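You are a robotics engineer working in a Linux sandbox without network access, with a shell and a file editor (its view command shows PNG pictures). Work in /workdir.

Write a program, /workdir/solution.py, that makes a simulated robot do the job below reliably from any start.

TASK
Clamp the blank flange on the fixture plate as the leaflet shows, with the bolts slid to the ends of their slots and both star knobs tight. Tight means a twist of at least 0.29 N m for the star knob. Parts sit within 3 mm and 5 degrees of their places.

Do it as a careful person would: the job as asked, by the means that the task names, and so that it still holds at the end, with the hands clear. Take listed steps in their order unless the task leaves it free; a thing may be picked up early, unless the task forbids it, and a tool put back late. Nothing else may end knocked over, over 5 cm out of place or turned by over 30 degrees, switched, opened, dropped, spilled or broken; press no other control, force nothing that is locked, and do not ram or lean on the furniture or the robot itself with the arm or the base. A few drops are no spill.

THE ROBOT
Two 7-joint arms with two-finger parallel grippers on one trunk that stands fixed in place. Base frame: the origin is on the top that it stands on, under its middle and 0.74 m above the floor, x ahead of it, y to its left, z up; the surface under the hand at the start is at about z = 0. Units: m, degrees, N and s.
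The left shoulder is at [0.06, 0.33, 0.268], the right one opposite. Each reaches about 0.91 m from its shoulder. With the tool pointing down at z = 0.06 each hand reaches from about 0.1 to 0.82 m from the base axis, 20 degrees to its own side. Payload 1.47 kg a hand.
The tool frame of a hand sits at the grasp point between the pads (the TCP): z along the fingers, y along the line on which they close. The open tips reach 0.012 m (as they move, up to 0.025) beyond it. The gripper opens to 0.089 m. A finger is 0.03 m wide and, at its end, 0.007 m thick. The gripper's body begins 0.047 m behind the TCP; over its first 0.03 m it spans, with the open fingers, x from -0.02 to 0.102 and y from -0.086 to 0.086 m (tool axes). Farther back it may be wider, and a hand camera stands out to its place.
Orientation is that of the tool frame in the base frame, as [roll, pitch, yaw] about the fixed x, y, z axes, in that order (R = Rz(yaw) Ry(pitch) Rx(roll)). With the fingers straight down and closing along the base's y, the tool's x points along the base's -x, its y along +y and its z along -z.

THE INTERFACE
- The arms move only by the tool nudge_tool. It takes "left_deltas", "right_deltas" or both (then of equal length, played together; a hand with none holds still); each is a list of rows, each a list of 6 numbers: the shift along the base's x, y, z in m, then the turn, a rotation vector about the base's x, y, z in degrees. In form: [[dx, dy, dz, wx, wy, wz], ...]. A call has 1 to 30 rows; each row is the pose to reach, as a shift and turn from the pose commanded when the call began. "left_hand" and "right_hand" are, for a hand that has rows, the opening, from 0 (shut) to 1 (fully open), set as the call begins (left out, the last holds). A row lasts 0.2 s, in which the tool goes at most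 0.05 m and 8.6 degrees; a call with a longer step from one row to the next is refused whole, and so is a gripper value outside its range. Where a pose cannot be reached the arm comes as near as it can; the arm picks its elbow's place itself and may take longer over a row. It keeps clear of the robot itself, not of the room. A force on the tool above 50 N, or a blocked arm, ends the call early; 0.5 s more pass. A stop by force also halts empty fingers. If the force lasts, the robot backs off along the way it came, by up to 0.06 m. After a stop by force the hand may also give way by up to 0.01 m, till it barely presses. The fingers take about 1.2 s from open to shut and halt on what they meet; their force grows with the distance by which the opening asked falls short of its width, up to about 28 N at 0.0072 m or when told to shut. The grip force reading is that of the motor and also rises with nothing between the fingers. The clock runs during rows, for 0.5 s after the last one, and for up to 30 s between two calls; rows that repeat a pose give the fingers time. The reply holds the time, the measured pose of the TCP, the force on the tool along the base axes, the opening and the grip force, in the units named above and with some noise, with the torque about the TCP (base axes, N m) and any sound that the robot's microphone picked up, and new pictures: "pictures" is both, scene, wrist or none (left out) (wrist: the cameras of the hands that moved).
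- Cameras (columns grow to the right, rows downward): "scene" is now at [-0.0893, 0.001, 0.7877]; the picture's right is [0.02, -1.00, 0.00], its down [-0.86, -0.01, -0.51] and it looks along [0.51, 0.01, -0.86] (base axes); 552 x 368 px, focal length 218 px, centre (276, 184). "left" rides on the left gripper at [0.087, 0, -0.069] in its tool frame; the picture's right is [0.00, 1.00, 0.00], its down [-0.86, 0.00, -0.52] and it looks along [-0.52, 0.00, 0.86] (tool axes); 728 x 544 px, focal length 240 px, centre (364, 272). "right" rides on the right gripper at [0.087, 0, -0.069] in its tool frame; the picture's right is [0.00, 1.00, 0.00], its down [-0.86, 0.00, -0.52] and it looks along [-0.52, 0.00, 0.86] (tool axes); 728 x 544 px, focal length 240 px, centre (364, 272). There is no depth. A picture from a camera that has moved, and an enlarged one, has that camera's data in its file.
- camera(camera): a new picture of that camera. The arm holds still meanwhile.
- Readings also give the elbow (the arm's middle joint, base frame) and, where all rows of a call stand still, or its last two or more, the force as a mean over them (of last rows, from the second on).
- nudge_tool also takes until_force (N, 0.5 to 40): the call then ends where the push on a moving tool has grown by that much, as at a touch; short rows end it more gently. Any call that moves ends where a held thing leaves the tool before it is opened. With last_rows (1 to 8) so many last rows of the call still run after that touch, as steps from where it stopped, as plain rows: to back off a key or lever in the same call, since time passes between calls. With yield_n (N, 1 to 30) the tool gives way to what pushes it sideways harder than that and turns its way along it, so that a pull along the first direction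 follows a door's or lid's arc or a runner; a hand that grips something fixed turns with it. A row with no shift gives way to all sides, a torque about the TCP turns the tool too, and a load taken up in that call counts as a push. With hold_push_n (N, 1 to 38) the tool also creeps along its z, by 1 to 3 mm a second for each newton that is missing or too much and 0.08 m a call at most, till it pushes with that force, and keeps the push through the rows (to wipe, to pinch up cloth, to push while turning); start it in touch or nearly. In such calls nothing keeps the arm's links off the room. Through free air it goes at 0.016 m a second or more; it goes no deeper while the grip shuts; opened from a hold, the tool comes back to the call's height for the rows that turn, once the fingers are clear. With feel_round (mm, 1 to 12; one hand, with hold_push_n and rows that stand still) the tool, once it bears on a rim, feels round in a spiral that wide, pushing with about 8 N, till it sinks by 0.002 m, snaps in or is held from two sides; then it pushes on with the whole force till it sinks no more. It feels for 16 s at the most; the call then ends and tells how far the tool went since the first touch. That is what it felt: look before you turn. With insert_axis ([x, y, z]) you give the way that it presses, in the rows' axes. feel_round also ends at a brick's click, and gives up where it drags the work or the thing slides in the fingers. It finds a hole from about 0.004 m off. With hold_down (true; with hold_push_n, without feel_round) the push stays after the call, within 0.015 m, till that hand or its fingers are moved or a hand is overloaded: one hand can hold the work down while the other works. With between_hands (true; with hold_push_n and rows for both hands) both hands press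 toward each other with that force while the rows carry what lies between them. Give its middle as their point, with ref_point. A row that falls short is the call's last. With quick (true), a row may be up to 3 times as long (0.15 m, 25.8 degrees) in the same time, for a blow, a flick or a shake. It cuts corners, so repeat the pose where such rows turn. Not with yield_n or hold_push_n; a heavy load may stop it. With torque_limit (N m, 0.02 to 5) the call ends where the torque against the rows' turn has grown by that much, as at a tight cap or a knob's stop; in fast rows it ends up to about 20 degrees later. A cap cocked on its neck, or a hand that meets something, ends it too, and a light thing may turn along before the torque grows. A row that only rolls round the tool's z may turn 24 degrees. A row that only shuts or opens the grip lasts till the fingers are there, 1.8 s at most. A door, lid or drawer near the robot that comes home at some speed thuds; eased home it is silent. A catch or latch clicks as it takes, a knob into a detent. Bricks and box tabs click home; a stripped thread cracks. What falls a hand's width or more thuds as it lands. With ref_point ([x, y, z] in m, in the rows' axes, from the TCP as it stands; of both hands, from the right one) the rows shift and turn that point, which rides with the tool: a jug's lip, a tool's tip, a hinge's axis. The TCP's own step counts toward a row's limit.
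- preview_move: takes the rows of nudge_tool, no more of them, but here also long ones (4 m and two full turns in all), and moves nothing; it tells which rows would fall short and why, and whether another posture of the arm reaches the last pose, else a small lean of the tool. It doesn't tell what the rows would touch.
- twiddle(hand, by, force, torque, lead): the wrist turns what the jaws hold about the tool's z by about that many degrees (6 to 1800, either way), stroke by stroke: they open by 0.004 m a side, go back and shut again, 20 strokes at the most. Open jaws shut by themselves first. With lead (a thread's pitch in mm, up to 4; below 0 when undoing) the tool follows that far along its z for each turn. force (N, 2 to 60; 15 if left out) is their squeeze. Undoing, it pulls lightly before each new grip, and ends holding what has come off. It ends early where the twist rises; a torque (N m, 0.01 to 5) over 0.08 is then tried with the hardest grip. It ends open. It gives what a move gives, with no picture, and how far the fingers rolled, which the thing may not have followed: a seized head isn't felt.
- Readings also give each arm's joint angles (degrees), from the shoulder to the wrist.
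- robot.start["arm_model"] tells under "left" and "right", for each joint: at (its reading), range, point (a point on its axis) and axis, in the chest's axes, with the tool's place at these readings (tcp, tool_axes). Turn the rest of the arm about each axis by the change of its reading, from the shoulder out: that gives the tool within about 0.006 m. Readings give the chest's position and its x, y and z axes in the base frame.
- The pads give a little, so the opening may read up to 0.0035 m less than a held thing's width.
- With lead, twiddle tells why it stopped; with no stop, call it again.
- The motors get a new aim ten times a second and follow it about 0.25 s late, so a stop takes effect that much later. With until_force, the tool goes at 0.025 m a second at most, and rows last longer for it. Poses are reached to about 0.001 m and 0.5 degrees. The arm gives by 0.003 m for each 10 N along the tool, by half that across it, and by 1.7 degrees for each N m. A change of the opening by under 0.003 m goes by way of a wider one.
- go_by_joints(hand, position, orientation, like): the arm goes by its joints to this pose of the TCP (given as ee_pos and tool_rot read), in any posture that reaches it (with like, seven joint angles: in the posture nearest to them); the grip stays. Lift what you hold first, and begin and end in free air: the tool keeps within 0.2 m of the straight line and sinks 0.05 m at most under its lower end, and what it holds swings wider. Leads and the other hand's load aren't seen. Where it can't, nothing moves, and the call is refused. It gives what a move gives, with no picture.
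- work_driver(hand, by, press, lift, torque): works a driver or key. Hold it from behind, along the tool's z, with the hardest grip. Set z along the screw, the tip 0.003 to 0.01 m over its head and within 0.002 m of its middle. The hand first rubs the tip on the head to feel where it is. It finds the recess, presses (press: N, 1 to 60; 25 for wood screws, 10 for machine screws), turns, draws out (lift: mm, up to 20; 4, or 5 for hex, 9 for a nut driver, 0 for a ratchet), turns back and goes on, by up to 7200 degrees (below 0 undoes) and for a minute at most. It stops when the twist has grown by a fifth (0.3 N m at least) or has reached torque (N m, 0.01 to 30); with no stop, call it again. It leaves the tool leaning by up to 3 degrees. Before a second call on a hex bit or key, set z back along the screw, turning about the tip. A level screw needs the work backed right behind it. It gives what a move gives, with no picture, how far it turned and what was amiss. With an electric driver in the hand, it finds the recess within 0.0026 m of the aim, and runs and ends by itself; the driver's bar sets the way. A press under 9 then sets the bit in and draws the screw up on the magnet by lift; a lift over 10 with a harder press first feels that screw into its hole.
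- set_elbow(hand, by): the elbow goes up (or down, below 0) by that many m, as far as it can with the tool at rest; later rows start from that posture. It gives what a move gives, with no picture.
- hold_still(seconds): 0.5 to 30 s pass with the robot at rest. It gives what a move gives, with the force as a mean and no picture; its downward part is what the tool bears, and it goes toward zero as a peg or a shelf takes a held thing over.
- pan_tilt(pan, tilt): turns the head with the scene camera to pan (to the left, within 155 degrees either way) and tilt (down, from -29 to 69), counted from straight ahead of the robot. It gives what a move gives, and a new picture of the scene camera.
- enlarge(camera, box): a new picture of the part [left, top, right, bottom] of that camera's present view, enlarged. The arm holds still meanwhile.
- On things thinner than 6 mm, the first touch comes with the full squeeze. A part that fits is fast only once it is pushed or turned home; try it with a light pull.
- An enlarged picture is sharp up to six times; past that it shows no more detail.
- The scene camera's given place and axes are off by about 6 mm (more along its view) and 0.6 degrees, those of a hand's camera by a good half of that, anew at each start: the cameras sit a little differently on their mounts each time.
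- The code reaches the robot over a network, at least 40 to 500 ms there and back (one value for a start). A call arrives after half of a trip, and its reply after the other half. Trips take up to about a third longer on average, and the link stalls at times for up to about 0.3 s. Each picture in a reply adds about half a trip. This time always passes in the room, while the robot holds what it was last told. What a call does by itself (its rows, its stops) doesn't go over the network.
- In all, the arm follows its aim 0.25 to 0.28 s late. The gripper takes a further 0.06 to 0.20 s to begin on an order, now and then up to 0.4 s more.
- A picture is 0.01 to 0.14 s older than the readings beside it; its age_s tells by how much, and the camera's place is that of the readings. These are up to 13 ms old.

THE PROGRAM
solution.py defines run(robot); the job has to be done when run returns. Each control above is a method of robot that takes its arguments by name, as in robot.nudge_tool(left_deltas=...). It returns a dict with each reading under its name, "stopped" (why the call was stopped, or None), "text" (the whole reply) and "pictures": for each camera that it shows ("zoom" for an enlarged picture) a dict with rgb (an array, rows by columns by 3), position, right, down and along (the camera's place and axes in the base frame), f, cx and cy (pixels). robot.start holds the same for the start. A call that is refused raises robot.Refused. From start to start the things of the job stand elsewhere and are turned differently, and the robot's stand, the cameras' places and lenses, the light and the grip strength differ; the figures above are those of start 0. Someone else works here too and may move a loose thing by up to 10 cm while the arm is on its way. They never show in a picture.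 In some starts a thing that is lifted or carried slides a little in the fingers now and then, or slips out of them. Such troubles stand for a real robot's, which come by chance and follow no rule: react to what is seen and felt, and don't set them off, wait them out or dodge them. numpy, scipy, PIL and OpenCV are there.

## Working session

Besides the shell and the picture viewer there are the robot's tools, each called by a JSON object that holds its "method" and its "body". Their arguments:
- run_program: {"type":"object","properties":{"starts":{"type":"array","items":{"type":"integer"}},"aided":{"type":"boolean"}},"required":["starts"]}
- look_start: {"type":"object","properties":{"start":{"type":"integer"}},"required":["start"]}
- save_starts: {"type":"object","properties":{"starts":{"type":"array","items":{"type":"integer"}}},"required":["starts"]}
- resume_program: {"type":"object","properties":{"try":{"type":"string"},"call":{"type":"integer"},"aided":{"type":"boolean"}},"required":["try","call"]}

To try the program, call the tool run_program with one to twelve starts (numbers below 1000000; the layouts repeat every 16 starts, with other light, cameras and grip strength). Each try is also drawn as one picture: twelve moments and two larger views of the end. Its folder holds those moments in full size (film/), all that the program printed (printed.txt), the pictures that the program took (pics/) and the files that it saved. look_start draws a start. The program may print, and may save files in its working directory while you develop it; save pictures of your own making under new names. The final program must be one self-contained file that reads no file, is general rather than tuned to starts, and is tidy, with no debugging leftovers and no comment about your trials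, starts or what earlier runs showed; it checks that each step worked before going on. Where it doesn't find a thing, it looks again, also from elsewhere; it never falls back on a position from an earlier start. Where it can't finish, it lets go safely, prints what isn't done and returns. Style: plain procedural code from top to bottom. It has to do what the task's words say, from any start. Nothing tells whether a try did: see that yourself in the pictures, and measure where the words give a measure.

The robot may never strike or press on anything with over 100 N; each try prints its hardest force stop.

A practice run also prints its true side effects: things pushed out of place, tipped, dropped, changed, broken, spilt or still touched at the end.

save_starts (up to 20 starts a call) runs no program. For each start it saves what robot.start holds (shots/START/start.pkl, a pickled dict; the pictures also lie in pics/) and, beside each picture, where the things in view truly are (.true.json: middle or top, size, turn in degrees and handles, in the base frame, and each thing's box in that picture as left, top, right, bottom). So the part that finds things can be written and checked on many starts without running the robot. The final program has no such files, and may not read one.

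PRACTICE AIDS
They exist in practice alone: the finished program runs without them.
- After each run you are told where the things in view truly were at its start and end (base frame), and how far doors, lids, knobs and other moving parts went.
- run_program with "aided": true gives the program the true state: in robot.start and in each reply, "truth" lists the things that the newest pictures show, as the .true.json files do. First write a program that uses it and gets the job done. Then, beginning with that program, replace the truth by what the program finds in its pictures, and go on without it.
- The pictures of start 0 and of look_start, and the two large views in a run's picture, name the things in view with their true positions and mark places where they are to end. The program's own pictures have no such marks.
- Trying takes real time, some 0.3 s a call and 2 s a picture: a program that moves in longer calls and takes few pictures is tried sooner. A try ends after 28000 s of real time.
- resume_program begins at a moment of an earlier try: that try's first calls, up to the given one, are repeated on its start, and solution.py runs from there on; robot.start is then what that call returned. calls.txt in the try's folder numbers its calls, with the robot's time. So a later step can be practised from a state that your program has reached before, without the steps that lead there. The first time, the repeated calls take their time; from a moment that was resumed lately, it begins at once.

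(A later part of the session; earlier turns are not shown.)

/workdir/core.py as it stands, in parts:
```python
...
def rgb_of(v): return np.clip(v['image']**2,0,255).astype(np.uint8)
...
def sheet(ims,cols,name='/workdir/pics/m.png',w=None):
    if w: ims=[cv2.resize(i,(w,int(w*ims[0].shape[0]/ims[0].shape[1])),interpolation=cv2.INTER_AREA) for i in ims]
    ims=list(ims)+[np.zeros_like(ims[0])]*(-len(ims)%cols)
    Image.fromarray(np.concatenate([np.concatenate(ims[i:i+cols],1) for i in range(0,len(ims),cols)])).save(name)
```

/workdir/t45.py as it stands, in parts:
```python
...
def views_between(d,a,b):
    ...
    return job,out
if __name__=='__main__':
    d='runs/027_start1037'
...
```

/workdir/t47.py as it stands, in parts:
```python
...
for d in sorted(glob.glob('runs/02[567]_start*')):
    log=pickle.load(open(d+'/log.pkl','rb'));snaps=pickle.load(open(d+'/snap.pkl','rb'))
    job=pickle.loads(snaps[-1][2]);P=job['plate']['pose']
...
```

{"method": "run_program", "body": {"starts": [3008,3010,3013,3017,3019,3020,3022,3023], "aided": true}}

```text
start 3008: the program ran to its end; ended at 2126 s after 943 calls; force stops 0; side effects: none; picture: runs/029_start3008/film.png
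truly, at the start (base frame, m): centring plug middle [0.177, 0.086, 0.023], turned 138.0 degrees; blank flange middle [0.459, 0.442, 0.016], turned 14.0 degrees; heel post middle [0.369, 0.296, 0.02], turned -12.0 degrees; slot bolt middle [0.362, -0.402, 0.039], turned -164.0 degrees; clamp strap middle [0.513, -0.228, 0.007], turned 117.0 degrees; thick washer middle [0.429, -0.09, 0.004], turned -49.0 degrees; heel post middle [0.194, 0.296, 0.02], turned -94.0 degrees; slot bolt middle [0.377, -0.215, 0.039], turned 136.0 degrees; clamp strap middle [0.363, -0.321, 0.007], turned -175.0 degrees; thick washer middle [0.509, -0.327, 0.004], turned 34.0 degrees; star knob middle [0.17, -0.248, 0.015], turned 35.0 degrees; star knob middle [0.198, -0.332, 0.015], turned -132.0 degrees; leaflet middle [0.607, 0.069, 0.133], turned -95.0 degrees; pin holder middle [0.265, 0.37, 0.011], turned -90.0 degrees
truly, at the end (base frame, m): centring plug middle [0.34, 0.07, 0.043], turned 168.0 degrees; blank flange middle [0.34, 0.07, 0.06], turned -135.0 degrees; heel post middle [0.34, 0.198, 0.042], turned -11.0 degrees; slot bolt middle [0.339, -0.017, 0.052], turned -94.0 degrees; clamp strap middle [0.34, -0.026, 0.061], turned -90.0 degrees; thick washer middle [0.34, -0.017, 0.072], turned -51.0 degrees; heel post middle [0.34, -0.058, 0.042], turned -123.0 degrees; slot bolt middle [0.34, 0.158, 0.051], turned -180.0 degrees; clamp strap middle [0.34, 0.166, 0.061], turned 90.0 degrees; thick washer middle [0.34, 0.158, 0.072], turned -42.0 degrees; star knob middle [0.339, -0.017, 0.091], turned -47.0 degrees; star knob middle [0.141, 0.132, 0.023], turned 121.0 degrees
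the post is not where it was; trying again
the flange is not where it was; trying again
the flange is not where it was; trying again
the flange has shifted; trying again
the strap is not where it was; trying again
the strap is not where it was; trying again
the washer is not where it was; trying again
the knob is not where it was; trying again
GAVE UP knob 1 a knob is not to be found
GAVE UP knob 1 there is no way to grip the knob
The flange is clamped and both knobs are tight.
cpu 1191 MB 388

start 3010: the program ran to its end; ended at 2961 s after 1385 calls; force stops 0; side effects: none; picture: runs/029_start3010/film.png
truly, at the start (base frame, m): centring plug middle [0.34, 0.403, 0.023], turned 103.0 degrees; blank flange middle [0.394, 0.532, 0.016], turned -1.0 degrees; heel post middle [0.145, 0.176, 0.02], turned -36.0 degrees; slot bolt middle [0.427, -0.168, 0.039], turned -138.0 degrees; clamp strap middle [0.258, -0.202, 0.007], turned 120.0 degrees; thick washer middle [0.352, -0.244, 0.004], turned -88.0 degrees; heel post middle [0.427, 0.306, 0.02], turned 123.0 degrees; slot bolt middle [0.148, -0.194, 0.039], turned -84.0 degrees; clamp strap middle [0.568, -0.147, 0.007], turned -172.0 degrees; thick washer middle [0.478, -0.164, 0.004], turned 28.0 degrees; star knob middle [0.388, -0.056, 0.015], turned 151.0 degrees; star knob middle [0.195, -0.329, 0.015], turned 96.0 degrees; leaflet middle [0.594, 0.191, 0.133], turned -92.0 degrees; pin holder middle [0.265, 0.47, 0.011], turned -90.0 degrees
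truly, at the end (base frame, m): centring plug middle [0.34, 0.17, 0.043], turned 71.0 degrees; blank flange middle [0.34, 0.17, 0.06], turned -62.0 degrees; heel post middle [0.34, 0.042, 0.042], turned 114.0 degrees; slot bolt middle [0.339, 0.256, 0.051], turned -3.0 degrees; clamp strap middle [0.365, 0.095, 0.056], turned 121.0 degrees; thick washer middle [0.339, 0.256, 0.051], turned -81.0 degrees; heel post middle [0.34, 0.304, 0.049], turned 31.0 degrees; slot bolt middle [0.34, 0.083, 0.051], turned -90.0 degrees; clamp strap middle [0.368, 0.275, 0.041], turned 177.0 degrees; thick washer middle [0.34, 0.083, 0.065], turned 56.0 degrees; star knob middle [0.417, 0.419, 0.018], turned 98.0 degrees; star knob middle [0.339, 0.255, 0.087], turned 124.0 degrees; pin holder middle [0.265, 0.47, 0.011], turned -90.0 degrees
the bolt does not go into its place; trying again
the bolt has shifted; trying again
the plug is not where it was; trying again
the strap is not where it was; trying again
GAVE UP strap 1 a strap is not to be found
the strap is not where it was; trying again
GAVE UP strap -1 there is no way to grip the strap
the washer is not where it was; trying again
the washer does not go into its place; trying again
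the knob is not where it was; trying again
the knob is not where it was; trying again
the knob is not where it was; trying again
the knob does not get tight; trying again
the knob is not where it was; trying again
the knob is not where it was; trying again
the knob is not where it was; trying again
the knob is not where it was; trying again
the knob is not where it was; trying again
the knob is not where it was; trying again
the knob is not where it was; trying again
the knob is not where it was; trying again
the knob is not where it was; trying again
the knob is not where it was; trying again
the knob is not where it was; trying again
the knob is not where it was; trying again
GAVE UP knob -1 the knob does not come into its place
The flange is clamped and both knobs are tight.
cpu 1347 MB 397

start 3013: the program ran to its end; ended at 1442 s after 686 calls; force stops 0; side effects: none; picture: runs/029_start3013/film.png
truly, at the start (base frame, m): centring plug middle [0.097, 0.226, 0.023], turned 45.0 degrees; blank flange middle [0.443, 0.401, 0.016], turned -21.0 degrees; heel post middle [0.328, 0.468, 0.02], turned -60.0 degrees; slot bolt middle [0.413, -0.141, 0.039], turned -79.0 degrees; clamp strap middle [0.273, -0.182, 0.007], turned -19.0 degrees; thick washer middle [0.081, -0.099, 0.004], turned 59.0 degrees; heel post middle [0.44, 0.122, 0.02], turned 4.0 degrees; slot bolt middle [0.189, 0.1, 0.039], turned -41.0 degrees; clamp strap middle [0.293, -0.421, 0.007], turned -122.0 degrees; thick washer middle [0.282, -0.325, 0.004], turned -81.0 degrees; star knob middle [0.495, -0.239, 0.015], turned 2.0 degrees; star knob middle [0.395, -0.301, 0.015], turned 90.0 degrees; leaflet middle [0.605, 0.078, 0.133], turned -91.0 degrees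; pin holder middle [0.265, 0.37, 0.011], turned -90.0 degrees
truly, at the end (base frame, m): centring plug middle [0.34, 0.07, 0.043], turned 104.0 degrees; blank flange middle [0.34, 0.07, 0.06], turned -84.0 degrees; heel post middle [0.34, 0.198, 0.042], turned -146.0 degrees; slot bolt middle [0.339, 0.157, 0.052], turned -4.0 degrees; clamp strap middle [0.34, 0.165, 0.061], turned 90.0 degrees; thick washer middle [0.299, 0.07, 0.058], turned 120.0 degrees; heel post middle [0.34, -0.058, 0.042], turned 124.0 degrees; slot bolt middle [0.34, -0.017, 0.051], turned -90.0 degrees; clamp strap middle [0.382, -0.019, 0.041], turned -108.0 degrees; thick washer middle [0.34, 0.157, 0.072], turned 33.0 degrees; star knob middle [0.312, 0.27, 0.015], turned 19.0 degrees; star knob middle [0.339, 0.157, 0.091], turned 70.0 degrees
the strap is not where it was; trying again
the strap is not where it was; trying again
the strap is not where it was; trying again
GAVE UP strap -1 there is no way to grip the strap
the washer is not where it was; trying again
the washer is not where it was; trying again
GAVE UP washer -1 there is no way to grip the washer
the knob is not where it was; trying again
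GAVE UP knob -1 there is no way to grip the knob
The flange is clamped and both knobs are tight.
cpu 1147 MB 370

start 3017: the program ran to its end; ended at 1543 s after 765 calls; force stops 0; side effects: none; picture: runs/029_start3017/film.png
truly, at the start (base frame, m): centring plug middle [0.419, 0.308, 0.023], turned -3.0 degrees; blank flange middle [0.514, 0.445, 0.016], turned 58.0 degrees; heel post middle [0.362, 0.311, 0.02], turned 148.0 degrees; slot bolt middle [0.177, 0.091, 0.039], turned -64.0 degrees; clamp strap middle [0.11, -0.207, 0.007], turned 13.0 degrees; thick washer middle [0.176, -0.317, 0.004], turned -67.0 degrees; heel post middle [0.202, 0.02, 0.02], turned 36.0 degrees; slot bolt middle [0.327, -0.409, 0.039], turned 84.0 degrees; clamp strap middle [0.34, -0.178, 0.007], turned 106.0 degrees; thick washer middle [0.243, -0.104, 0.004], turned 91.0 degrees; star knob middle [0.399, -0.291, 0.015], turned 115.0 degrees; star knob middle [0.592, -0.224, 0.015], turned 12.0 degrees; leaflet middle [0.618, 0.114, 0.133], turned -89.0 degrees; pin holder middle [0.265, 0.37, 0.011], turned -90.0 degrees
truly, at the end (base frame, m): centring plug middle [0.34, 0.07, 0.043], turned -33.0 degrees; blank flange middle [0.34, 0.07, 0.06], turned -43.0 degrees; heel post middle [0.34, 0.198, 0.042], turned 120.0 degrees; slot bolt middle [0.34, -0.016, 0.051], turned -90.0 degrees; clamp strap middle [0.34, 0.166, 0.061], turned 90.0 degrees; thick washer middle [0.34, 0.157, 0.072], turned 21.0 degrees; heel post middle [0.34, -0.058, 0.042], turned 179.0 degrees; slot bolt middle [0.339, 0.157, 0.052], turned 177.0 degrees; clamp strap middle [0.288, -0.012, 0.041], turned 126.0 degrees; thick washer middle [0.301, 0.079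, 0.058], turned 91.0 degrees; star knob middle [0.339, 0.157, 0.091], turned 125.0 degrees; star knob middle [0.447, 0.2, 0.015], turned -178.0 degrees
the post is not where it was; trying again
the post does not go into its place; trying again
the flange is not where it was; trying again
the strap is not where it was; trying again
the washer is not where it was; trying again
GAVE UP strap -1 there is no way to grip the strap
GAVE UP washer -1 there is no way to grip the washer
the knob is not where it was; trying again
GAVE UP knob -1 there is no way to grip the knob
The flange is clamped and both knobs are tight.
cpu 876 MB 370

start 3019: the program ran to its end; ended at 1415 s after 681 calls; force stops 0; side effects: none; picture: runs/029_start3019/film.png
truly, at the start (base frame, m): centring plug middle [0.167, 0.214, 0.023], turned 99.0 degrees; blank flange middle [0.393, 0.309, 0.016], turned 74.0 degrees; heel post middle [0.34, 0.171, 0.02], turned 52.0 degrees; slot bolt middle [0.167, 0.003, 0.039], turned -111.0 degrees; clamp strap middle [0.18, -0.495, 0.007], turned 83.0 degrees; thick washer middle [0.501, -0.471, 0.004], turned -56.0 degrees; heel post middle [0.212, 0.158, 0.02], turned -66.0 degrees; slot bolt middle [0.399, -0.265, 0.039], turned -8.0 degrees; clamp strap middle [0.265, -0.489, 0.007], turned -58.0 degrees; thick washer middle [0.443, -0.181, 0.004], turned -47.0 degrees; star knob middle [0.276, -0.225, 0.015], turned 134.0 degrees; star knob middle [0.196, -0.367, 0.015], turned 61.0 degrees; pin holder middle [0.265, 0.27, 0.011], turned -90.0 degrees; leaflet middle [0.591, -0.075, 0.133], turned -86.0 degrees
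truly, at the end (base frame, m): centring plug middle [0.34, -0.03, 0.043], turned 106.0 degrees; blank flange middle [0.34, -0.03, 0.06], turned 14.0 degrees; heel post middle [0.34, 0.098, 0.042], turned 52.0 degrees; slot bolt middle [0.338, 0.057, 0.051], turned -93.0 degrees; clamp strap middle [0.39, 0.051, 0.041], turned 119.0 degrees; thick washer middle [0.338, 0.057, 0.046], turned 5.0 degrees; heel post middle [0.34, -0.158, 0.042], turned -66.0 degrees; slot bolt middle [0.339, -0.117, 0.051], turned 91.0 degrees; clamp strap middle [0.316, -0.157, 0.048], turned -98.0 degrees; thick washer middle [0.338, 0.057, 0.038], turned 43.0 degrees; star knob middle [0.203, 0.132, 0.015], turned -58.0 degrees; star knob middle [0.338, 0.057, 0.09], turned 147.0 degrees
the strap is not where it was; trying again
the strap is not where it was; trying again
the strap is not where it was; trying again
the knob is not where it was; trying again
the washer is not where it was; trying again
GAVE UP strap 1 there is no way to grip the strap
GAVE UP strap -1 there is no way to grip the strap
the washer is not where it was; trying again
the washer is not where it was; trying again
GAVE UP washer 1 there is no way to grip the washer
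GAVE UP washer -1 there is no way to grip the washer
GAVE UP knob -1 there is no way to grip the knob
The flange is clamped and both knobs are tight.
cpu 798 MB 374

start 3020: the program ran to its end; ended at 1701 s after 773 calls; force stops 0; side effects: none; picture: runs/029_start3020/film.png
truly, at the start (base frame, m): centring plug middle [0.126, 0.22, 0.023], turned 159.0 degrees; blank flange middle [0.486, 0.336, 0.016], turned 162.0 degrees; heel post middle [0.221, 0.14, 0.02], turned -107.0 degrees; slot bolt middle [0.222, 0.014, 0.039], turned 49.0 degrees; clamp strap middle [0.22, -0.22, 0.007], turned 61.0 degrees; thick washer middle [0.41, -0.406, 0.004], turned -115.0 degrees; heel post middle [0.339, 0.336, 0.02], turned -83.0 degrees; slot bolt middle [0.121, -0.048, 0.039], turned -18.0 degrees; clamp strap middle [0.362, -0.527, 0.007], turned -67.0 degrees; thick washer middle [0.248, -0.474, 0.004], turned 33.0 degrees; star knob middle [0.206, -0.066, 0.015], turned 165.0 degrees; star knob middle [0.285, -0.314, 0.015], turned 164.0 degrees; leaflet middle [0.563, -0.132, 0.133], turned -106.0 degrees; pin holder middle [0.265, 0.27, 0.011], turned -90.0 degrees
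truly, at the end (base frame, m): centring plug middle [0.34, -0.03, 0.043], turned -140.0 degrees; blank flange middle [0.34, -0.03, 0.06], turned 101.0 degrees; heel post middle [0.34, -0.158, 0.042], turned -107.0 degrees; slot bolt middle [0.339, -0.117, 0.051], turned 87.0 degrees; clamp strap middle [0.34, 0.065, 0.061], turned 90.0 degrees; thick washer middle [0.339, -0.117, 0.038], turned 71.0 degrees; heel post middle [0.34, 0.098, 0.042], turned -113.0 degrees; slot bolt middle [0.34, 0.057, 0.051], turned 0.0 degrees; clamp strap middle [0.295, -0.047, 0.068], turned -70.0 degrees; thick washer middle [0.341, 0.057, 0.072], turned 154.0 degrees; star knob middle [0.436, -0.166, 0.022], turned 75.0 degrees; star knob middle [0.339, -0.117, 0.09], turned -153.0 degrees
the strap is not where it was; trying again
the knob is not where it was; trying again
GAVE UP strap -1 there is no way to grip the strap
the washer is not where it was; trying again
the washer is not where it was; trying again
the washer is not where it was; trying again
GAVE UP washer -1 a washer is not to be found
GAVE UP knob 1 a knob is not to be found
Stopped: min() iterable argument is empty.
Not done: knob on the left
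cpu 824 MB 437

start 3022: the program ran to its end; ended at 1384 s after 710 calls; force stops 0; side effects: none; picture: runs/029_start3022/film.png
truly, at the start (base frame, m): centring plug middle [0.174, 0.095, 0.023], turned -125.0 degrees; blank flange middle [0.508, 0.38, 0.016], turned -95.0 degrees; heel post middle [0.406, 0.475, 0.02], turned 162.0 degrees; slot bolt middle [0.41, -0.262, 0.039], turned -175.0 degrees; clamp strap middle [0.381, -0.175, 0.007], turned 43.0 degrees; thick washer middle [0.212, -0.061, 0.004], turned 172.0 degrees; heel post middle [0.495, 0.271, 0.02], turned 20.0 degrees; slot bolt middle [0.154, -0.315, 0.039], turned -70.0 degrees; clamp strap middle [0.126, -0.002, 0.007], turned 70.0 degrees; thick washer middle [0.231, -0.309, 0.004], turned -161.0 degrees; star knob middle [0.197, -0.137, 0.015], turned -109.0 degrees; star knob middle [0.507, -0.289, 0.015], turned 50.0 degrees; leaflet middle [0.6, 0.008, 0.133], turned -90.0 degrees; pin holder middle [0.265, 0.37, 0.011], turned -90.0 degrees
truly, at the end (base frame, m): centring plug middle [0.34, 0.07, 0.043], turned -95.0 degrees; blank flange middle [0.34, 0.07, 0.06], turned -126.0 degrees; slot bolt middle [0.339, 0.157, 0.052], turned -93.0 degrees; clamp strap middle [0.34, 0.165, 0.061], turned 90.0 degrees; thick washer middle [0.266, 0.028, 0.038], turned 67.0 degrees; heel post middle [0.34, 0.198, 0.042], turned -33.0 degrees; slot bolt middle [0.34, -0.017, 0.051], turned 0.0 degrees; clamp strap middle [0.34, -0.026, 0.061], turned -90.0 degrees; thick washer middle [0.34, 0.157, 0.072], turned -71.0 degrees; star knob middle [0.339, 0.157, 0.091], turned -167.0 degrees; star knob middle [0.459, -0.096, 0.015], turned -47.0 degrees
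the strap is not where it was; trying again
the strap is not where it was; trying again
the washer is not where it was; trying again
the washer is not where it was; trying again
the washer is not where it was; trying again
the washer is not where it was; trying again
GAVE UP washer -1 there is no way to grip the washer
the knob is not where it was; trying again
GAVE UP knob -1 there is no way to grip the knob
The flange is clamped and both knobs are tight.
cpu 617 MB 370

start 3023: the program ran to its end; ended at 1115 s after 583 calls; force stops 0; side effects: none; picture: runs/029_start3023/film.png
truly, at the start (base frame, m): centring plug middle [0.255, 0.441, 0.023], turned 64.0 degrees; blank flange middle [0.484, 0.31, 0.016], turned 166.0 degrees; heel post middle [0.323, 0.21, 0.02], turned 5.0 degrees; slot bolt middle [0.158, -0.117, 0.039], turned 54.0 degrees; thick washer middle [0.131, -0.224, 0.004], turned -163.0 degrees; heel post middle [0.119, 0.17, 0.02], turned 114.0 degrees; slot bolt middle [0.222, -0.283, 0.039], turned 174.0 degrees; clamp strap middle [0.294, -0.444, 0.007], turned 24.0 degrees; thick washer middle [0.225, -0.232, 0.004], turned 8.0 degrees; star knob middle [0.405, -0.251, 0.015], turned 67.0 degrees; star knob middle [0.337, -0.352, 0.015], turned 43.0 degrees; leaflet middle [0.57, -0.098, 0.133], turned -95.0 degrees; pin holder middle [0.265, 0.27, 0.011], turned -90.0 degrees
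truly, at the end (base frame, m): centring plug middle [0.34, -0.03, 0.043], turned -27.0 degrees; blank flange middle [0.34, -0.03, 0.06], turned 106.0 degrees; heel post middle [0.34, 0.098, 0.042], turned -22.0 degrees; slot bolt middle [0.339, 0.057, 0.052], turned 86.0 degrees; clamp strap middle [0.34, 0.066, 0.061], turned 89.0 degrees; thick washer middle [0.352, 0.019, 0.066], turned -126.0 degrees; heel post middle [0.34, -0.158, 0.042], turned -95.0 degrees; slot bolt middle [0.34, -0.116, 0.051], turned -90.0 degrees; clamp strap middle [0.222, -0.084, 0.026], turned -3.0 degrees; thick washer middle [0.339, 0.057, 0.072], turned 66.0 degrees; star knob middle [0.339, 0.057, 0.091], turned 8.0 degrees; star knob middle [0.447, 0.058, 0.015], turned -105.0 degrees
the strap is not where it was; trying again
the strap is not where it was; trying again
GAVE UP strap -1 there is no way to grip the strap
the washer is not where it was; trying again
the washer is not where it was; trying again
GAVE UP washer -1 there is no way to grip the washer
the knob is not where it was; trying again
GAVE UP knob -1 there is no way to grip the knob
The flange is clamped and both knobs are tight.
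cpu 322 MB 372
```

```bash
cd /workdir; for d in runs/029_*; do echo == $d; grep "DROPPED\|search_plate\|fit_part raises\|detect [a-z]*(.*\|check_seat \[\|relay True\|CRASH" $d/debug.txt | awk '/DROPPED/{on=1} on{print} /check_seat|fit_part raises/{on=0}' | cut -c1-150; done
```

```text
== runs/029_start3008
[129] DROPPED post [([0.283, -0.001, 0.054], 0, -10.0)]
[177] search_plate missing 0
[197] check_seat [0.1 0.4 0. ]
[273] DROPPED flange [([0.22, -0.014, 0.038], 21, 14.0)]
[321] search_plate missing 0
[385] search_plate missing 0
[409] check_seat [-0.1  0.2 -0. ]
[439] DROPPED strap [([0.399, -0.025, 0.041], 0, 117.0)]
[490] search_plate missing 0
[515] check_seat [-0.   0.6 -0. ]
[625] DROPPED washer [([0.441, 0.179, 0.004], 0, 47.0)]
[636] detect washer(0.441,0.179,0) 1.07
[656] check_seat [0.2 0.7 0. ]
[727] DROPPED knob [([0.141, 0.132, 0.023], 90, 121.0)]
[734] detect knob(0.160,0.144,58) 0.40
[791] search_plate missing 1
[810] detect knob(0.130,0.142,58) 0.36
[839] search_plate missing 1
[839] fit_part raises Stuck a knob is not to be found
== runs/029_start3010
[340] DROPPED strap [([0.357, 0.271, 0.058], 125, 163.0)]
[398] search_plate missing 1
[441] search_plate missing 1
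[441] fit_part raises Stuck a strap is not to be found
[475] DROPPED strap [([0.365, 0.095, 0.056], 20, 121.0), ([0.357, 0.271, 0.058], 125, 163.0)]
[526] search_plate missing 0
[526] fit_part raises Stuck there is no way to grip the strap
[556] DROPPED washer [([0.299, 0.072, 0.038], 0, -78.0)]
[590] detect washer(0.084,-0.474,90) 1.58
[612] search_plate missing 0
[685] check_seat [ 0.7 -1.8 -0. ]
[733] DROPPED knob [([0.438, 0.439, 0.018], 56, 102.0)]
[740] detect knob(0.436,0.425,58) 0.77
[772] detect knob(0.435,0.423,58) 0.44
[800] search_plate missing 1
[819] detect knob(0.442,0.446,0) 0.42
[826] detect knob(0.440,0.422,58) 0.52
[843] detect knob(0.442,0.446,0) 0.53
[848] detect knob(0.424,0.438,58) 0.79
[853] plan_step left cost 9.2 relay True open 0.059 at [0.4236 0.4379 0.0119] pitch 20 yaw 60
[865] detect knob(0.442,0.446,0) 0.53
[870] detect knob(0.424,0.438,58) 0.79
[875] plan_step right cost 10.7 relay True open 0.059 at [ 0.1953 -0.3291 -0.    ] pitch 30 yaw -0
[1022] check_seat [ 0.  -0.7 -0. ]
== runs/029_start3013
[226] DROPPED strap [([0.293, 0.045, 0.061], 0, -20.0)]
[277] search_plate missing 0
[307] DROPPED strap [([0.382, -0.019, 0.041], 0, -108.0)]
[358] search_plate missing 0
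[422] search_plate missing 0
[445] check_seat [-1.8  0.3 -0. ]
[474] DROPPED washer [([0.299, 0.07, 0.058], 180, 120.0)]
[481] detect washer(0.259,0.225,90) 0.59
[510] detect washer(0.192,-0.331,0) 1.15
[510] plan_step right cost 13.2 relay True open 0.042 at [ 0.1915 -0.3313 -0.    ] pitch 30 yaw 90
[548] check_seat [-2.4  0.4  0. ]
[570] DROPPED knob [([0.312, 0.27, 0.015], 180, 19.0)]
[577] detect knob(0.317,0.258,0) 0.57
[584] detect knob(0.312,0.271,180) 1.84
[669] check_seat [-1.1  0.2  0. ]
== runs/029_start3017
[129] DROPPED post [([0.4, 0.036, 0.046], 90, 71.0)]
[136] detect post(0.245,0.239,0) 0.40
[144] detect post(0.268,-0.087,90) 0.77
[190] search_plate missing 0
[213] check_seat [ 0.3 -0.9 -0. ]
[336] DROPPED flange [([0.228, 0.04, 0.04], 23, 79.0)]
[384] search_plate missing 0
[405] check_seat [ 0.1 -0.5 -0. ]
[435] DROPPED strap [([0.288, -0.012, 0.041], 0, 126.0)]
[486] search_plate missing 0
[509] check_seat [-0.1 -0.1 -0. ]
[539] DROPPED washer [([0.301, 0.079, 0.058], 0, 91.0)]
[546] fit_part raises Stuck there is no way to grip the strap
[646] DROPPED knob [([0.447, 0.2, 0.015], 180, -178.0)]
[656] detect knob(0.447,0.198,0) 0.46
[661] detect knob(0.447,0.200,180) 1.75
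[747] check_seat [-1.  -0.3  0. ]
== runs/029_start3019
[234] DROPPED strap [([0.316, -0.157, 0.048], 90, -98.0)]
[285] search_plate missing 0
[316] DROPPED strap [([0.39, 0.051, 0.041], 0, 119.0)]
[368] search_plate missing 0
[368] plan_step right cost 7.7 relay True open 0.059 at [ 0.2766 -0.2252  0.    ] pitch 0 yaw -0
[390] DROPPED knob [([0.203, 0.132, 0.015], 180, -58.0)]
[397] detect knob(0.211,0.132,0) 0.48
[405] detect knob(0.202,0.132,180) 1.64
[410] plan_step right cost 7.4 relay True open 0.042 at [ 0.4435 -0.1809 -0.    ] pitch 0 yaw -0
[437] DROPPED washer [([0.216, -0.113, 0.004], 180, 14.0)]
[444] detect washer(0.216,-0.113,0) 1.04
[444] plan_step right cost 6.6 relay True open 0.042 at [ 0.2159 -0.1134 -0.    ] pitch 0 yaw 60
[460] fit_part raises Stuck there is no way to grip the strap
== runs/029_start3020
[220] DROPPED strap [([0.295, -0.047, 0.068], 90, -70.0)]
[271] search_plate missing 0
[293] check_seat [-0.2 -0.4 -0. ]
[325] DROPPED knob [([0.436, -0.166, 0.022], 90, 75.0)]
[332] fit_part raises Stuck there is no way to grip the strap
[355] DROPPED washer [([0.267, -0.229, 0.004], 180, 124.0)]
[362] detect washer(0.267,-0.229,0) 1.08
[384] check_seat [ 0.7 -0.5  0. ]
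== runs/029_start3022
[226] DROPPED strap [([0.21, 0.188, 0.007], 0, 135.0)]
[233] detect strap(0.210,0.188,0) 1.04
[262] DROPPED strap [([0.391, 0.169, 0.041], 180, 12.0)]
[314] search_plate missing 0
[336] check_seat [-0.2 -0.6  0. ]
[389] DROPPED washer [([0.266, 0.028, 0.038], 180, 67.0)]
[423] detect washer(0.503,-0.094,90) 0.73
[430] plan_step right cost 12.2 relay True open 0.042 at [ 0.2313 -0.3092 -0.    ] pitch 20 yaw 30
[469] check_seat [-0.6 -0.3  0. ]
[596] DROPPED knob [([0.459, -0.096, 0.015], 180, -47.0)]
[603] detect knob(0.460,-0.091,0) 0.53
[608] detect knob(0.459,-0.096,180) 1.79
[693] check_seat [-0.8  0.5  0. ]
== runs/029_start3023
[231] DROPPED strap [([0.222, -0.084, 0.026], 26, -3.0)]
[268] detect strap(0.160,-0.446,90) 0.45
[292] detect strap(0.212,-0.423,0) 1.16
[315] check_seat [ 0.1 -0.4  0. ]
[384] DROPPED washer [([0.352, 0.018, 0.066], 46, -126.0)]
[391] detect washer(0.474,-0.062,90) 0.63
[394] plan_step right cost 25.5 relay True open 0.042 at [ 0.4745 -0.0701  0.0136] pitch 90 yaw 21
[410] detect washer(0.468,-0.196,90) 1.02
[444] detect washer(0.477,-0.048,90) 0.63
[447] fit_part raises Stuck there is no way to grip the washer
[470] DROPPED knob [([0.447, 0.058, 0.015], 180, -105.0)]
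[477] detect knob(0.447,0.061,0) 0.51
[482] detect knob(0.447,0.058,180) 1.79
[566] check_seat [-0.7  0.5  0. ]
```

```bash
cd /workdir && cat > t50.py <<'EOF'
from t45 import *
def samples(pat='runs/029_*'):
    out=[]
    for d in sorted(glob.glob(pat)):
        for n,a,blob in pickle.load(open(d+'/snap.pkl','rb')):
            if a[0]=='sample': out.append(dict(run=d,name=a[1],a=a[2],b=a[3],c=a[4],T=a[5],blob=blob))
    return out
def load(s):
    job,V=views_between(s['run'],s['a'],s['c'])
    j=pickle.loads(s['blob']);j['now']=job['now']
    return j,[v for v in V if v['call']<=s['b']],[v for v in V if v['call']>s['b']]
if __name__=='__main__':
    ims=[]
    for i,s in enumerate(samples()):
        j,far,close=load(s)
        if not close: continue
        im=cv2.resize(rgb_of(close[-1]),(320,240),interpolation=cv2.INTER_AREA)
        cv2.putText(im,f"{i} {s['run'][-4:]} {s['name']} z{s['T'][0]['centre'][2]*1000:.0f} t{s['T'][0]['tilt']}",(4,16),0,0.55,(255,255,0),2);ims.append(im)
    print(len(ims),len(samples()));sheet(ims,6)
EOF
OMP_NUM_THREADS=1 python3 t50.py
```

```text
22 32
```

View /workdir/pics/m.png

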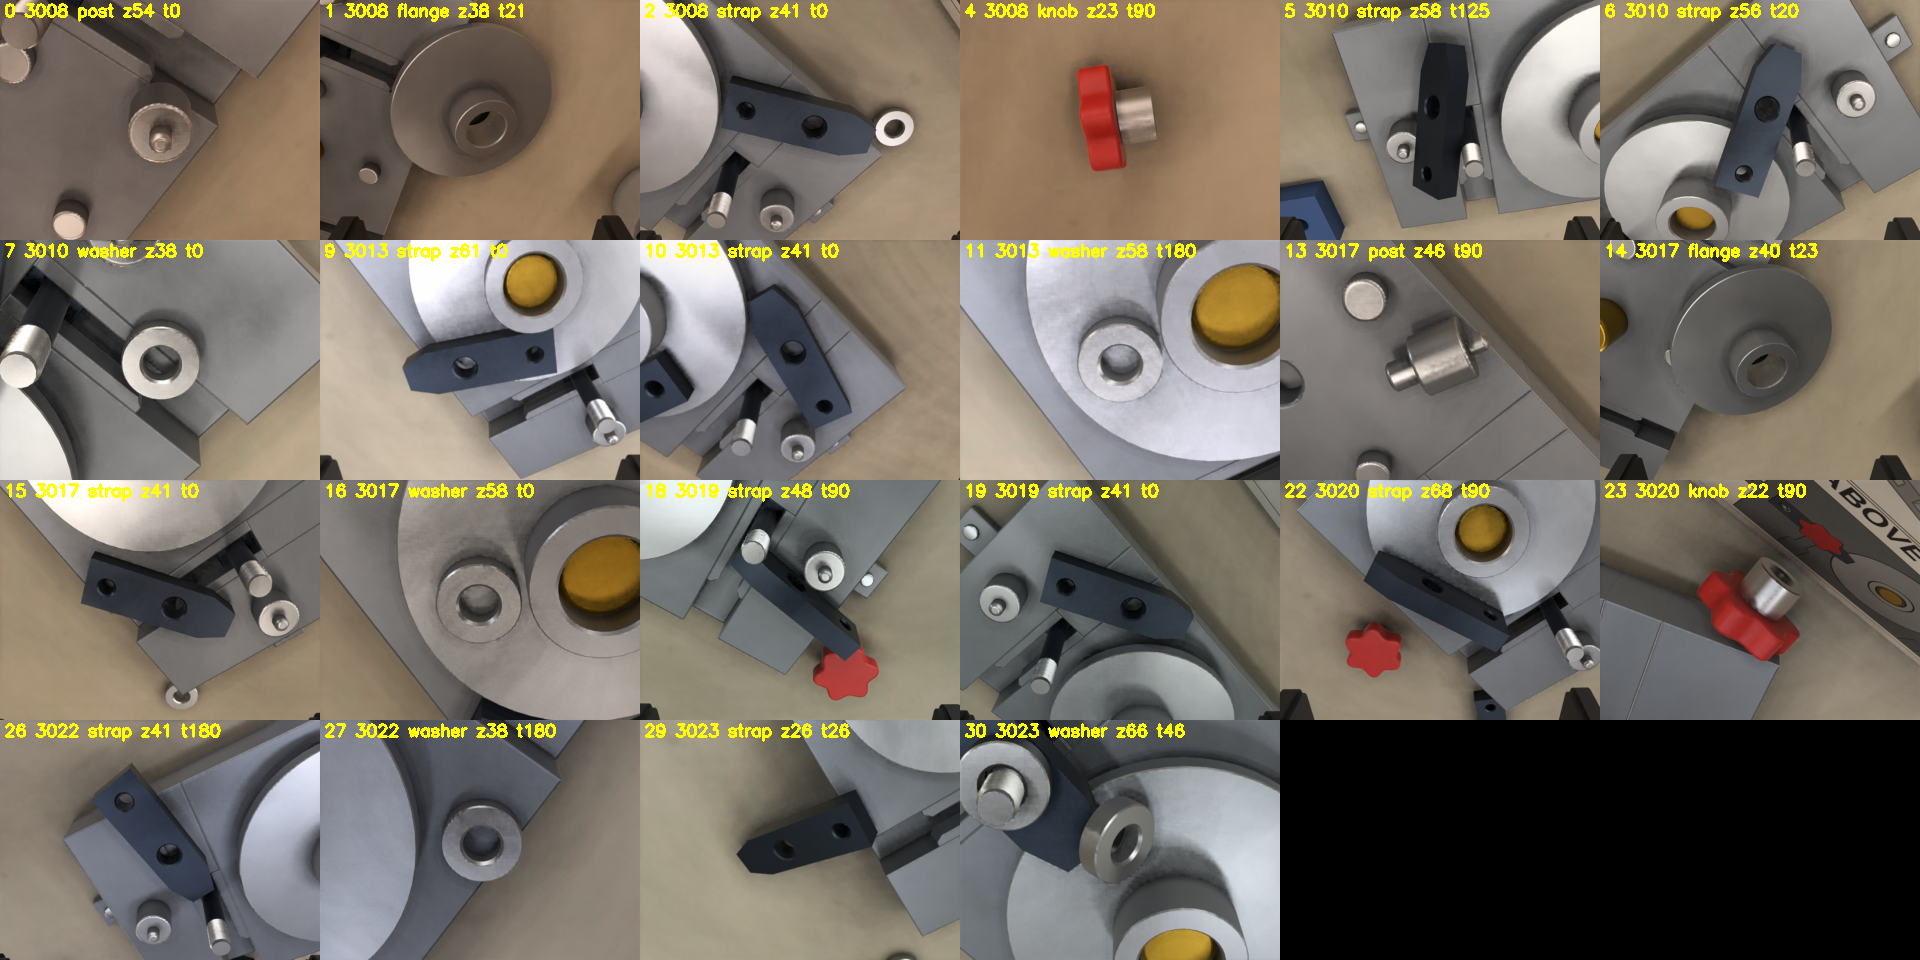

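```bash
cd /workdir; wc -l src/*.py; cat build.sh; cat src/10_geom.py src/20_model.py
```

```text
   63 src/10_geom.py
  186 src/20_model.py
  207 src/30_vision.py
  145 src/35_find.py
   56 src/40_kin.py
  274 src/50_motion.py
  173 src/60_survey.py
  114 src/70_plan.py
  229 src/80_handle.py
  240 src/85_steps.py
   22 src/90_run.py
 1709 total
#!/bin/sh
cd /workdir
if [ "$1" = final ]; then cat src/*.py > solution.py; else cat src/*.py devtail.py $1 > solution.py; fi
python3 -m py_compile solution.py && wc -l solution.py
"""Clamps the blank flange on the drilling fixture, in the order of the leaflet."""
import functools
import itertools

import cv2
import numpy as np
from scipy import ndimage
from scipy.spatial import ConvexHull
from scipy.spatial.transform import Rotation

MM = 0.001
UP = np.array([0.0, 0.0, 1.0])
STEEL, DARK, RED, GOLD, BLUE = range(5)


# ---------------------------------------------------------------- poses (4 x 4 matrices)

def frame(position=(0, 0, 0), turn=(0, 0, 0)):
    """The pose at a position, turned by a rotation vector in degrees."""
    pose = np.eye(4)
    pose[:3, :3] = cv2.Rodrigues(np.radians(np.array(turn, float)))[0]
    pose[:3, 3] = position
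    return pose


def apply(pose, points):
    return np.asarray(points, float) @ pose[:3, :3].T + pose[:3, 3]


def inverse(pose):
    return np.linalg.inv(pose)


def turn_of(pose):
    return Rotation.from_matrix(pose[:3, :3]).as_rotvec(degrees=True)


def yaw_of(pose):
    return np.degrees(np.arctan2(pose[1, 0], pose[0, 0]))


def lean_of(pose):
    """Degrees between a pose's z and the upright."""
    return np.degrees(np.arccos(np.clip(pose[2, 2], -1, 1)))


def wrap(angle, period=360.0):
    return (angle + period / 2) % period - period / 2


def unit(vectors):
    vectors = np.asarray(vectors, float)
    return vectors / (np.linalg.norm(vectors, axis=-1, keepdims=True) + 1e-12)


def shifted(pose, shift):
    return frame(shift) @ pose


def pointing_down(position, yaw):
    """The tool pose with the fingers straight down and the camera on the side of yaw."""
    return frame(position, (0, 0, yaw)) @ frame(turn=(180, 0, 0))



# ---------------------------------------------------------------- shapes (given in mm, kept in m)

def circle(radius, x=0.0, y=0.0, corners=32):
    angles = (np.arange(corners) + 0.5) * 2 * np.pi / corners
    return np.c_[x + radius * np.cos(angles), y + radius * np.sin(angles)]


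def star(outer, inner):
    angles = np.arange(60) * 2 * np.pi / 60
    radii = inner + (outer - inner) * (1 + np.cos(6 * angles)) / 2
    return np.c_[radii * np.cos(angles), radii * np.sin(angles)]


def oblong(xs, ys):
    (x0, x1), (y0, y1) = sorted(xs), sorted(ys)
    return np.array([[x0, y0], [x1, y0], [x1, y1], [x0, y1]])


def solid(outline, z0, z1, colour=STEEL, top=None):
    """An anticlockwise outline drawn up from z0 to z1, where it may have become another."""
    lower, upper = np.c_[outline, [z0] * len(outline)], np.c_[outline if top is None else top, [z1] * len(outline)]
    return dict(lower=lower * MM, upper=upper * MM, colour=colour)


def block(xs, ys, zs, colour=STEEL):
    return solid(oblong(xs, ys), *sorted(zs), colour)


def turned(profile, colour=STEEL, x=0.0, y=0.0):
    """A round body from its (radius, height) profile."""
    return [solid(circle(r0, x, y), z0, z1, colour, circle(r1, x, y))
            for (r0, z0), (r1, z1) in zip(profile, profile[1:]) if z1 > z0]


def hull(solids):
    """The bounding planes and the corners of some solids, for sight lines and clearances."""
    corners = [np.r_[body['lower'], body['upper']] for body in solids]
    planes = [np.unique(ConvexHull(points).equations.round(6), axis=0) for points in corners]
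    corners = np.concatenate(corners)
    box = dict(planes=np.c_[np.r_[np.eye(3), -np.eye(3)], np.r_[-corners.max(0), corners.min(0)]], first=[0])
    return dict(planes=np.concatenate(planes), first=np.cumsum([0] + [len(p) for p in planes[:-1]]), corners=corners, box=box)


def gaps(body, points):
    """How far each point lies outside a hull; negative inside."""
    heights = body['planes'][:, :3] @ points.T + body['planes'][:, 3:]
    return np.maximum.reduceat(heights, body['first']).min(0)


def crossed(body, points, eye):
    """For each solid of a hull and each point, whether the solid lies between the point and the eye."""
    heights = body['planes'][:, :3] @ points.T + body['planes'][:, 3:] + 0.1 * MM
    slopes = body['planes'][:, :3] @ (eye - points).T + 1e-12
    enter = np.maximum.reduceat(np.where(slopes < 0, -heights / slopes, 0), body['first'])
    leave = np.minimum.reduceat(np.where(slopes > 0, -heights / slopes, 1), body['first'])
    return enter < leave


def spread(a, b, step):
    """Points at even distances of about step along the line from a to b."""
    count = max(1, round(np.linalg.norm(b - a) / step))
    return a + (b - a) * ((np.arange(count) + 0.5) / count)[:, None]


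def shape(solids, holes=(), step=2.0):
    """A model: its hull, points along its edges and points on its faces.

    A hole is (radius, x, y, height of its mouth, 1 if that looks up, else -1)."""
    step *= MM
    edges, skin = [], []

    def add_edge(a, b, normal_a, normal_b, crease, owner):
        points = spread(a, b, step)
        edges.extend(np.r_[point, (b - a) / len(points), normal_a, normal_b, crease, owner] for point in points)

    for owner, body in enumerate(solids):
        lower, upper = body['lower'], body['upper']
        normals = unit(np.cross(np.roll(lower, -1, 0) - lower, upper - lower))
        walked = 0.0
        for i, normal in enumerate(normals):
            j = (i + 1) % len(lower)
            add_edge(lower[i], lower[j], normal, -UP, True, owner)
            add_edge(upper[i], upper[j], normal, UP, True, owner)
            add_edge(lower[j], upper[j], normal, normals[j], normal @ normals[j] < 0.5, owner)
            length = np.linalg.norm(lower[j] - lower[i])
            for share in np.arange(-walked % (2 * step), length, 2 * step) / length:
                ends = [ring[i] + (ring[j] - ring[i]) * share for ring in (lower, upper)]
                skin.extend(np.r_[point, normal, body['colour'], owner] for point in spread(*ends, 2 * step))
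            walked += length
        for ring, normal in ((lower, -UP), (upper, UP)):
            lines = [spread(ring[:, k].min(keepdims=True), ring[:, k].max(keepdims=True), 2 * step)[:, 0] for k in range(3)]
            for x, y, z in itertools.product(*lines):
                within = cv2.pointPolygonTest(ring[:, :2].astype(np.float32), (x, y), False) > 0
                if within and all(np.hypot(x / MM - hole[1], y / MM - hole[2]) > hole[0] for hole in holes):
                    skin.append(np.r_[x, y, z, normal, body['colour'], owner])
    for radius, x, y, z, side in holes:
        ring = np.c_[circle(radius, x, y, 24), np.full(24, z)] * MM
        for a, b in zip(ring, np.roll(ring, -1, 0)):
            add_edge(a, b, side * UP, side * UP, True, -1)
    model, edges, skin = hull(solids), np.array(edges), np.array(skin)
    middle = (model['corners'].min(0) + model['corners'].max(0)) / 2
    return dict(model, edges=edges, skin=skin, middle=middle, colour=int(skin[:, 6].max()),
                radius=np.linalg.norm(model['corners'] - middle, axis=1).max())


def through(radius, x, height):
    """Both mouths of a hole that runs through a part."""
    return [(radius, x, 0, height, 1), (radius, x, 0, 0, -1)]


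def plate_shape():
    solids = [block((-85, 75), (-74.3, 74.3), (0, 34))]
    holes = [(10.6, 0, 0, 34, 1)]
    for side in (1, -1):
        solids += [block((-85, 75), (99.7 * side, 155 * side), (0, 34)),
                   block((-85, 12), (74.3 * side, 99.7 * side), (0, 12)),
                   block((12, 75), (74.3 * side, 99.7 * side), (0, 34)),
                   block((-50, 12), (74.3 * side, 80.5 * side), (22, 34)),
                   block((-50, 12), (93.5 * side, 99.7 * side), (22, 34)),
                   block((-12, 12), (155 * side, 179 * side), (0, 6))]
        solids += turned([(7.8, 34), (7.8, 43.4)], x=55 * side) + turned([(7.8, 34), (7.8, 43.4)], y=55 * side)
        holes.append((6.1, 0, 128 * side, 34, 1))
    return shape(solids, holes, 4)


MODELS = {
    'plate': plate_shape(),
    'leaflet': shape([solid(oblong((-96, 96), (-210, 210)), 0, 265, top=oblong((38, 40), (-210, 210)))], step=8),
    'mast': shape(turned([(46, 0), (46, 50), (30, 50), (30, 600)]), step=6),
    'column': shape(turned([(64, 0), (64, 18), (46, 18), (46, 150), (64, 170), (64, 340)]), step=5),
    'keep_off': shape(turned([(65, 0), (73, 17), (80, 27), (84, 40), (84, 340)]), step=4),
    'holder': shape([block((-28, 28), (-80, 80), (0, 22), BLUE)], step=3),
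    'bolt': shape([block((-11.8, 11.8), (-11.8, 11.8), (0, 7.7), DARK)] + turned([(5.8, 7.7), (5.8, 58)], DARK)
                  + turned([(5.85, 58), (5.85, 76.5), (5, 78)])),
    'post': shape(turned([(5.8, 0), (5.8, 12.2), (11.7, 12.2), (11.7, 31.8), (3.9, 31.8), (3.9, 38.8)])),
    'plug': shape(turned([(9.6, 0), (9.6, 14), (14.8, 14), (14.8, 43.8), (12.9, 46)], GOLD)),
    'flange': shape(turned([(65, 0), (65, 10), (24, 10), (24, 32)]), through(15.2, 0, 32), 3),
    'strap': shape([solid([[-44.5, -14], [28.5, -14], [44.5, -8], [44.5, 8], [28.5, 14], [-44.5, 14]], 0, 14, DARK)],
                   through(7.7, 8.5, 14) + through(4.7, -32.3, 14)),
    'washer': shape(turned([(13.7, 0), (13.7, 8)]), through(7.4, 0, 8)),
    'knob': shape(turned([(11.8, 0), (11.8, 17.3)]) + [solid(star(24.9, 18.8), 17.3, 29.2, RED, star(24.2, 18.1))]),
}


# What stands loose on the table, large things first, and the turn after which each looks the same.
COUNTS = dict(holder=1, flange=1, knob=2, plug=1, strap=2, bolt=2, post=2, washer=2)
PERIODS = dict(holder=180, knob=60, strap=360, bolt=90)

# The turns that take a part from upright into the other ways in which it can lie.
FALLS = dict(bolt=[(0, 94.9, 0)], post=[(0, 90, 0)], plug=[(0, 90, 0), (0, 180, 0)], flange=[(0, 180, 0)],
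             strap=[(90, 0, 0), (-90, 0, 0)], washer=[(0, 90, 0)], knob=[(0, 58, 0), (0, 180, 0)], holder=[])


def resting_poses(name, fallen=False):
    """The poses in which a part can rest with its middle over the origin."""
    model, poses = MODELS[name], []
    for turn in FALLS[name] if fallen else [(0, 0, 0)]:
        pose = frame(turn=turn) @ frame(-model['middle'])
        corners = apply(pose, model['corners'])
        period = 360 if 0 < lean_of(pose) < 179 else PERIODS.get(name, 1)
        count = int(np.ceil(np.radians(period) * np.hypot(*corners.T[:2]).max() / 0.007))
        poses += [frame(-UP * corners[:, 2].min(), UP * yaw) @ pose for yaw in np.arange(count) * period / count]
    return poses


def tip_reach(opening):
    """How far the finger tips stand beyond the TCP."""
    return np.interp(opening, [0, 0.027, 0.044, 0.0525, 0.071, 0.089], [0.025, 0.0252, 0.024, 0.0226, 0.0187, 0.012])


@functools.cache
def gripper_shape(opening_mm, with_camera=True):
    """The gripper in the tool frame."""
    half, tip = opening_mm / 2, tip_reach(opening_mm * MM) / MM
    solids = [block((-25, 25), (-50, 50), (-47, -80)), block((-38, 38), (-50, 50), (-80, -150)),
              block((-45, 45), (-45, 45), (-150, -230)), block((-58, -30), (-18, 18), (-80, -118))]
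    for side in (1, -1):
        solids += [block((-15, 15), (side * half, side * (half + 7)), (tip, tip - 50)),
                   block((-12, 12), (side * half, side * (half + 12.5)), (tip - 12, tip - 50)),
                   block((-13, 13), (side * (half + 2), side * (half + 21)), (tip - 40, tip - 62)),
                   block((-13, 13), (side * half / 2, side * (half + 44)), (tip - 60, tip - 105))]
    if with_camera:
        solids += [block((78, 118), (-22, 22), (-60, -97)), block((30, 78), (-15, 15), (-78, -97))]
    return hull(solids)
```

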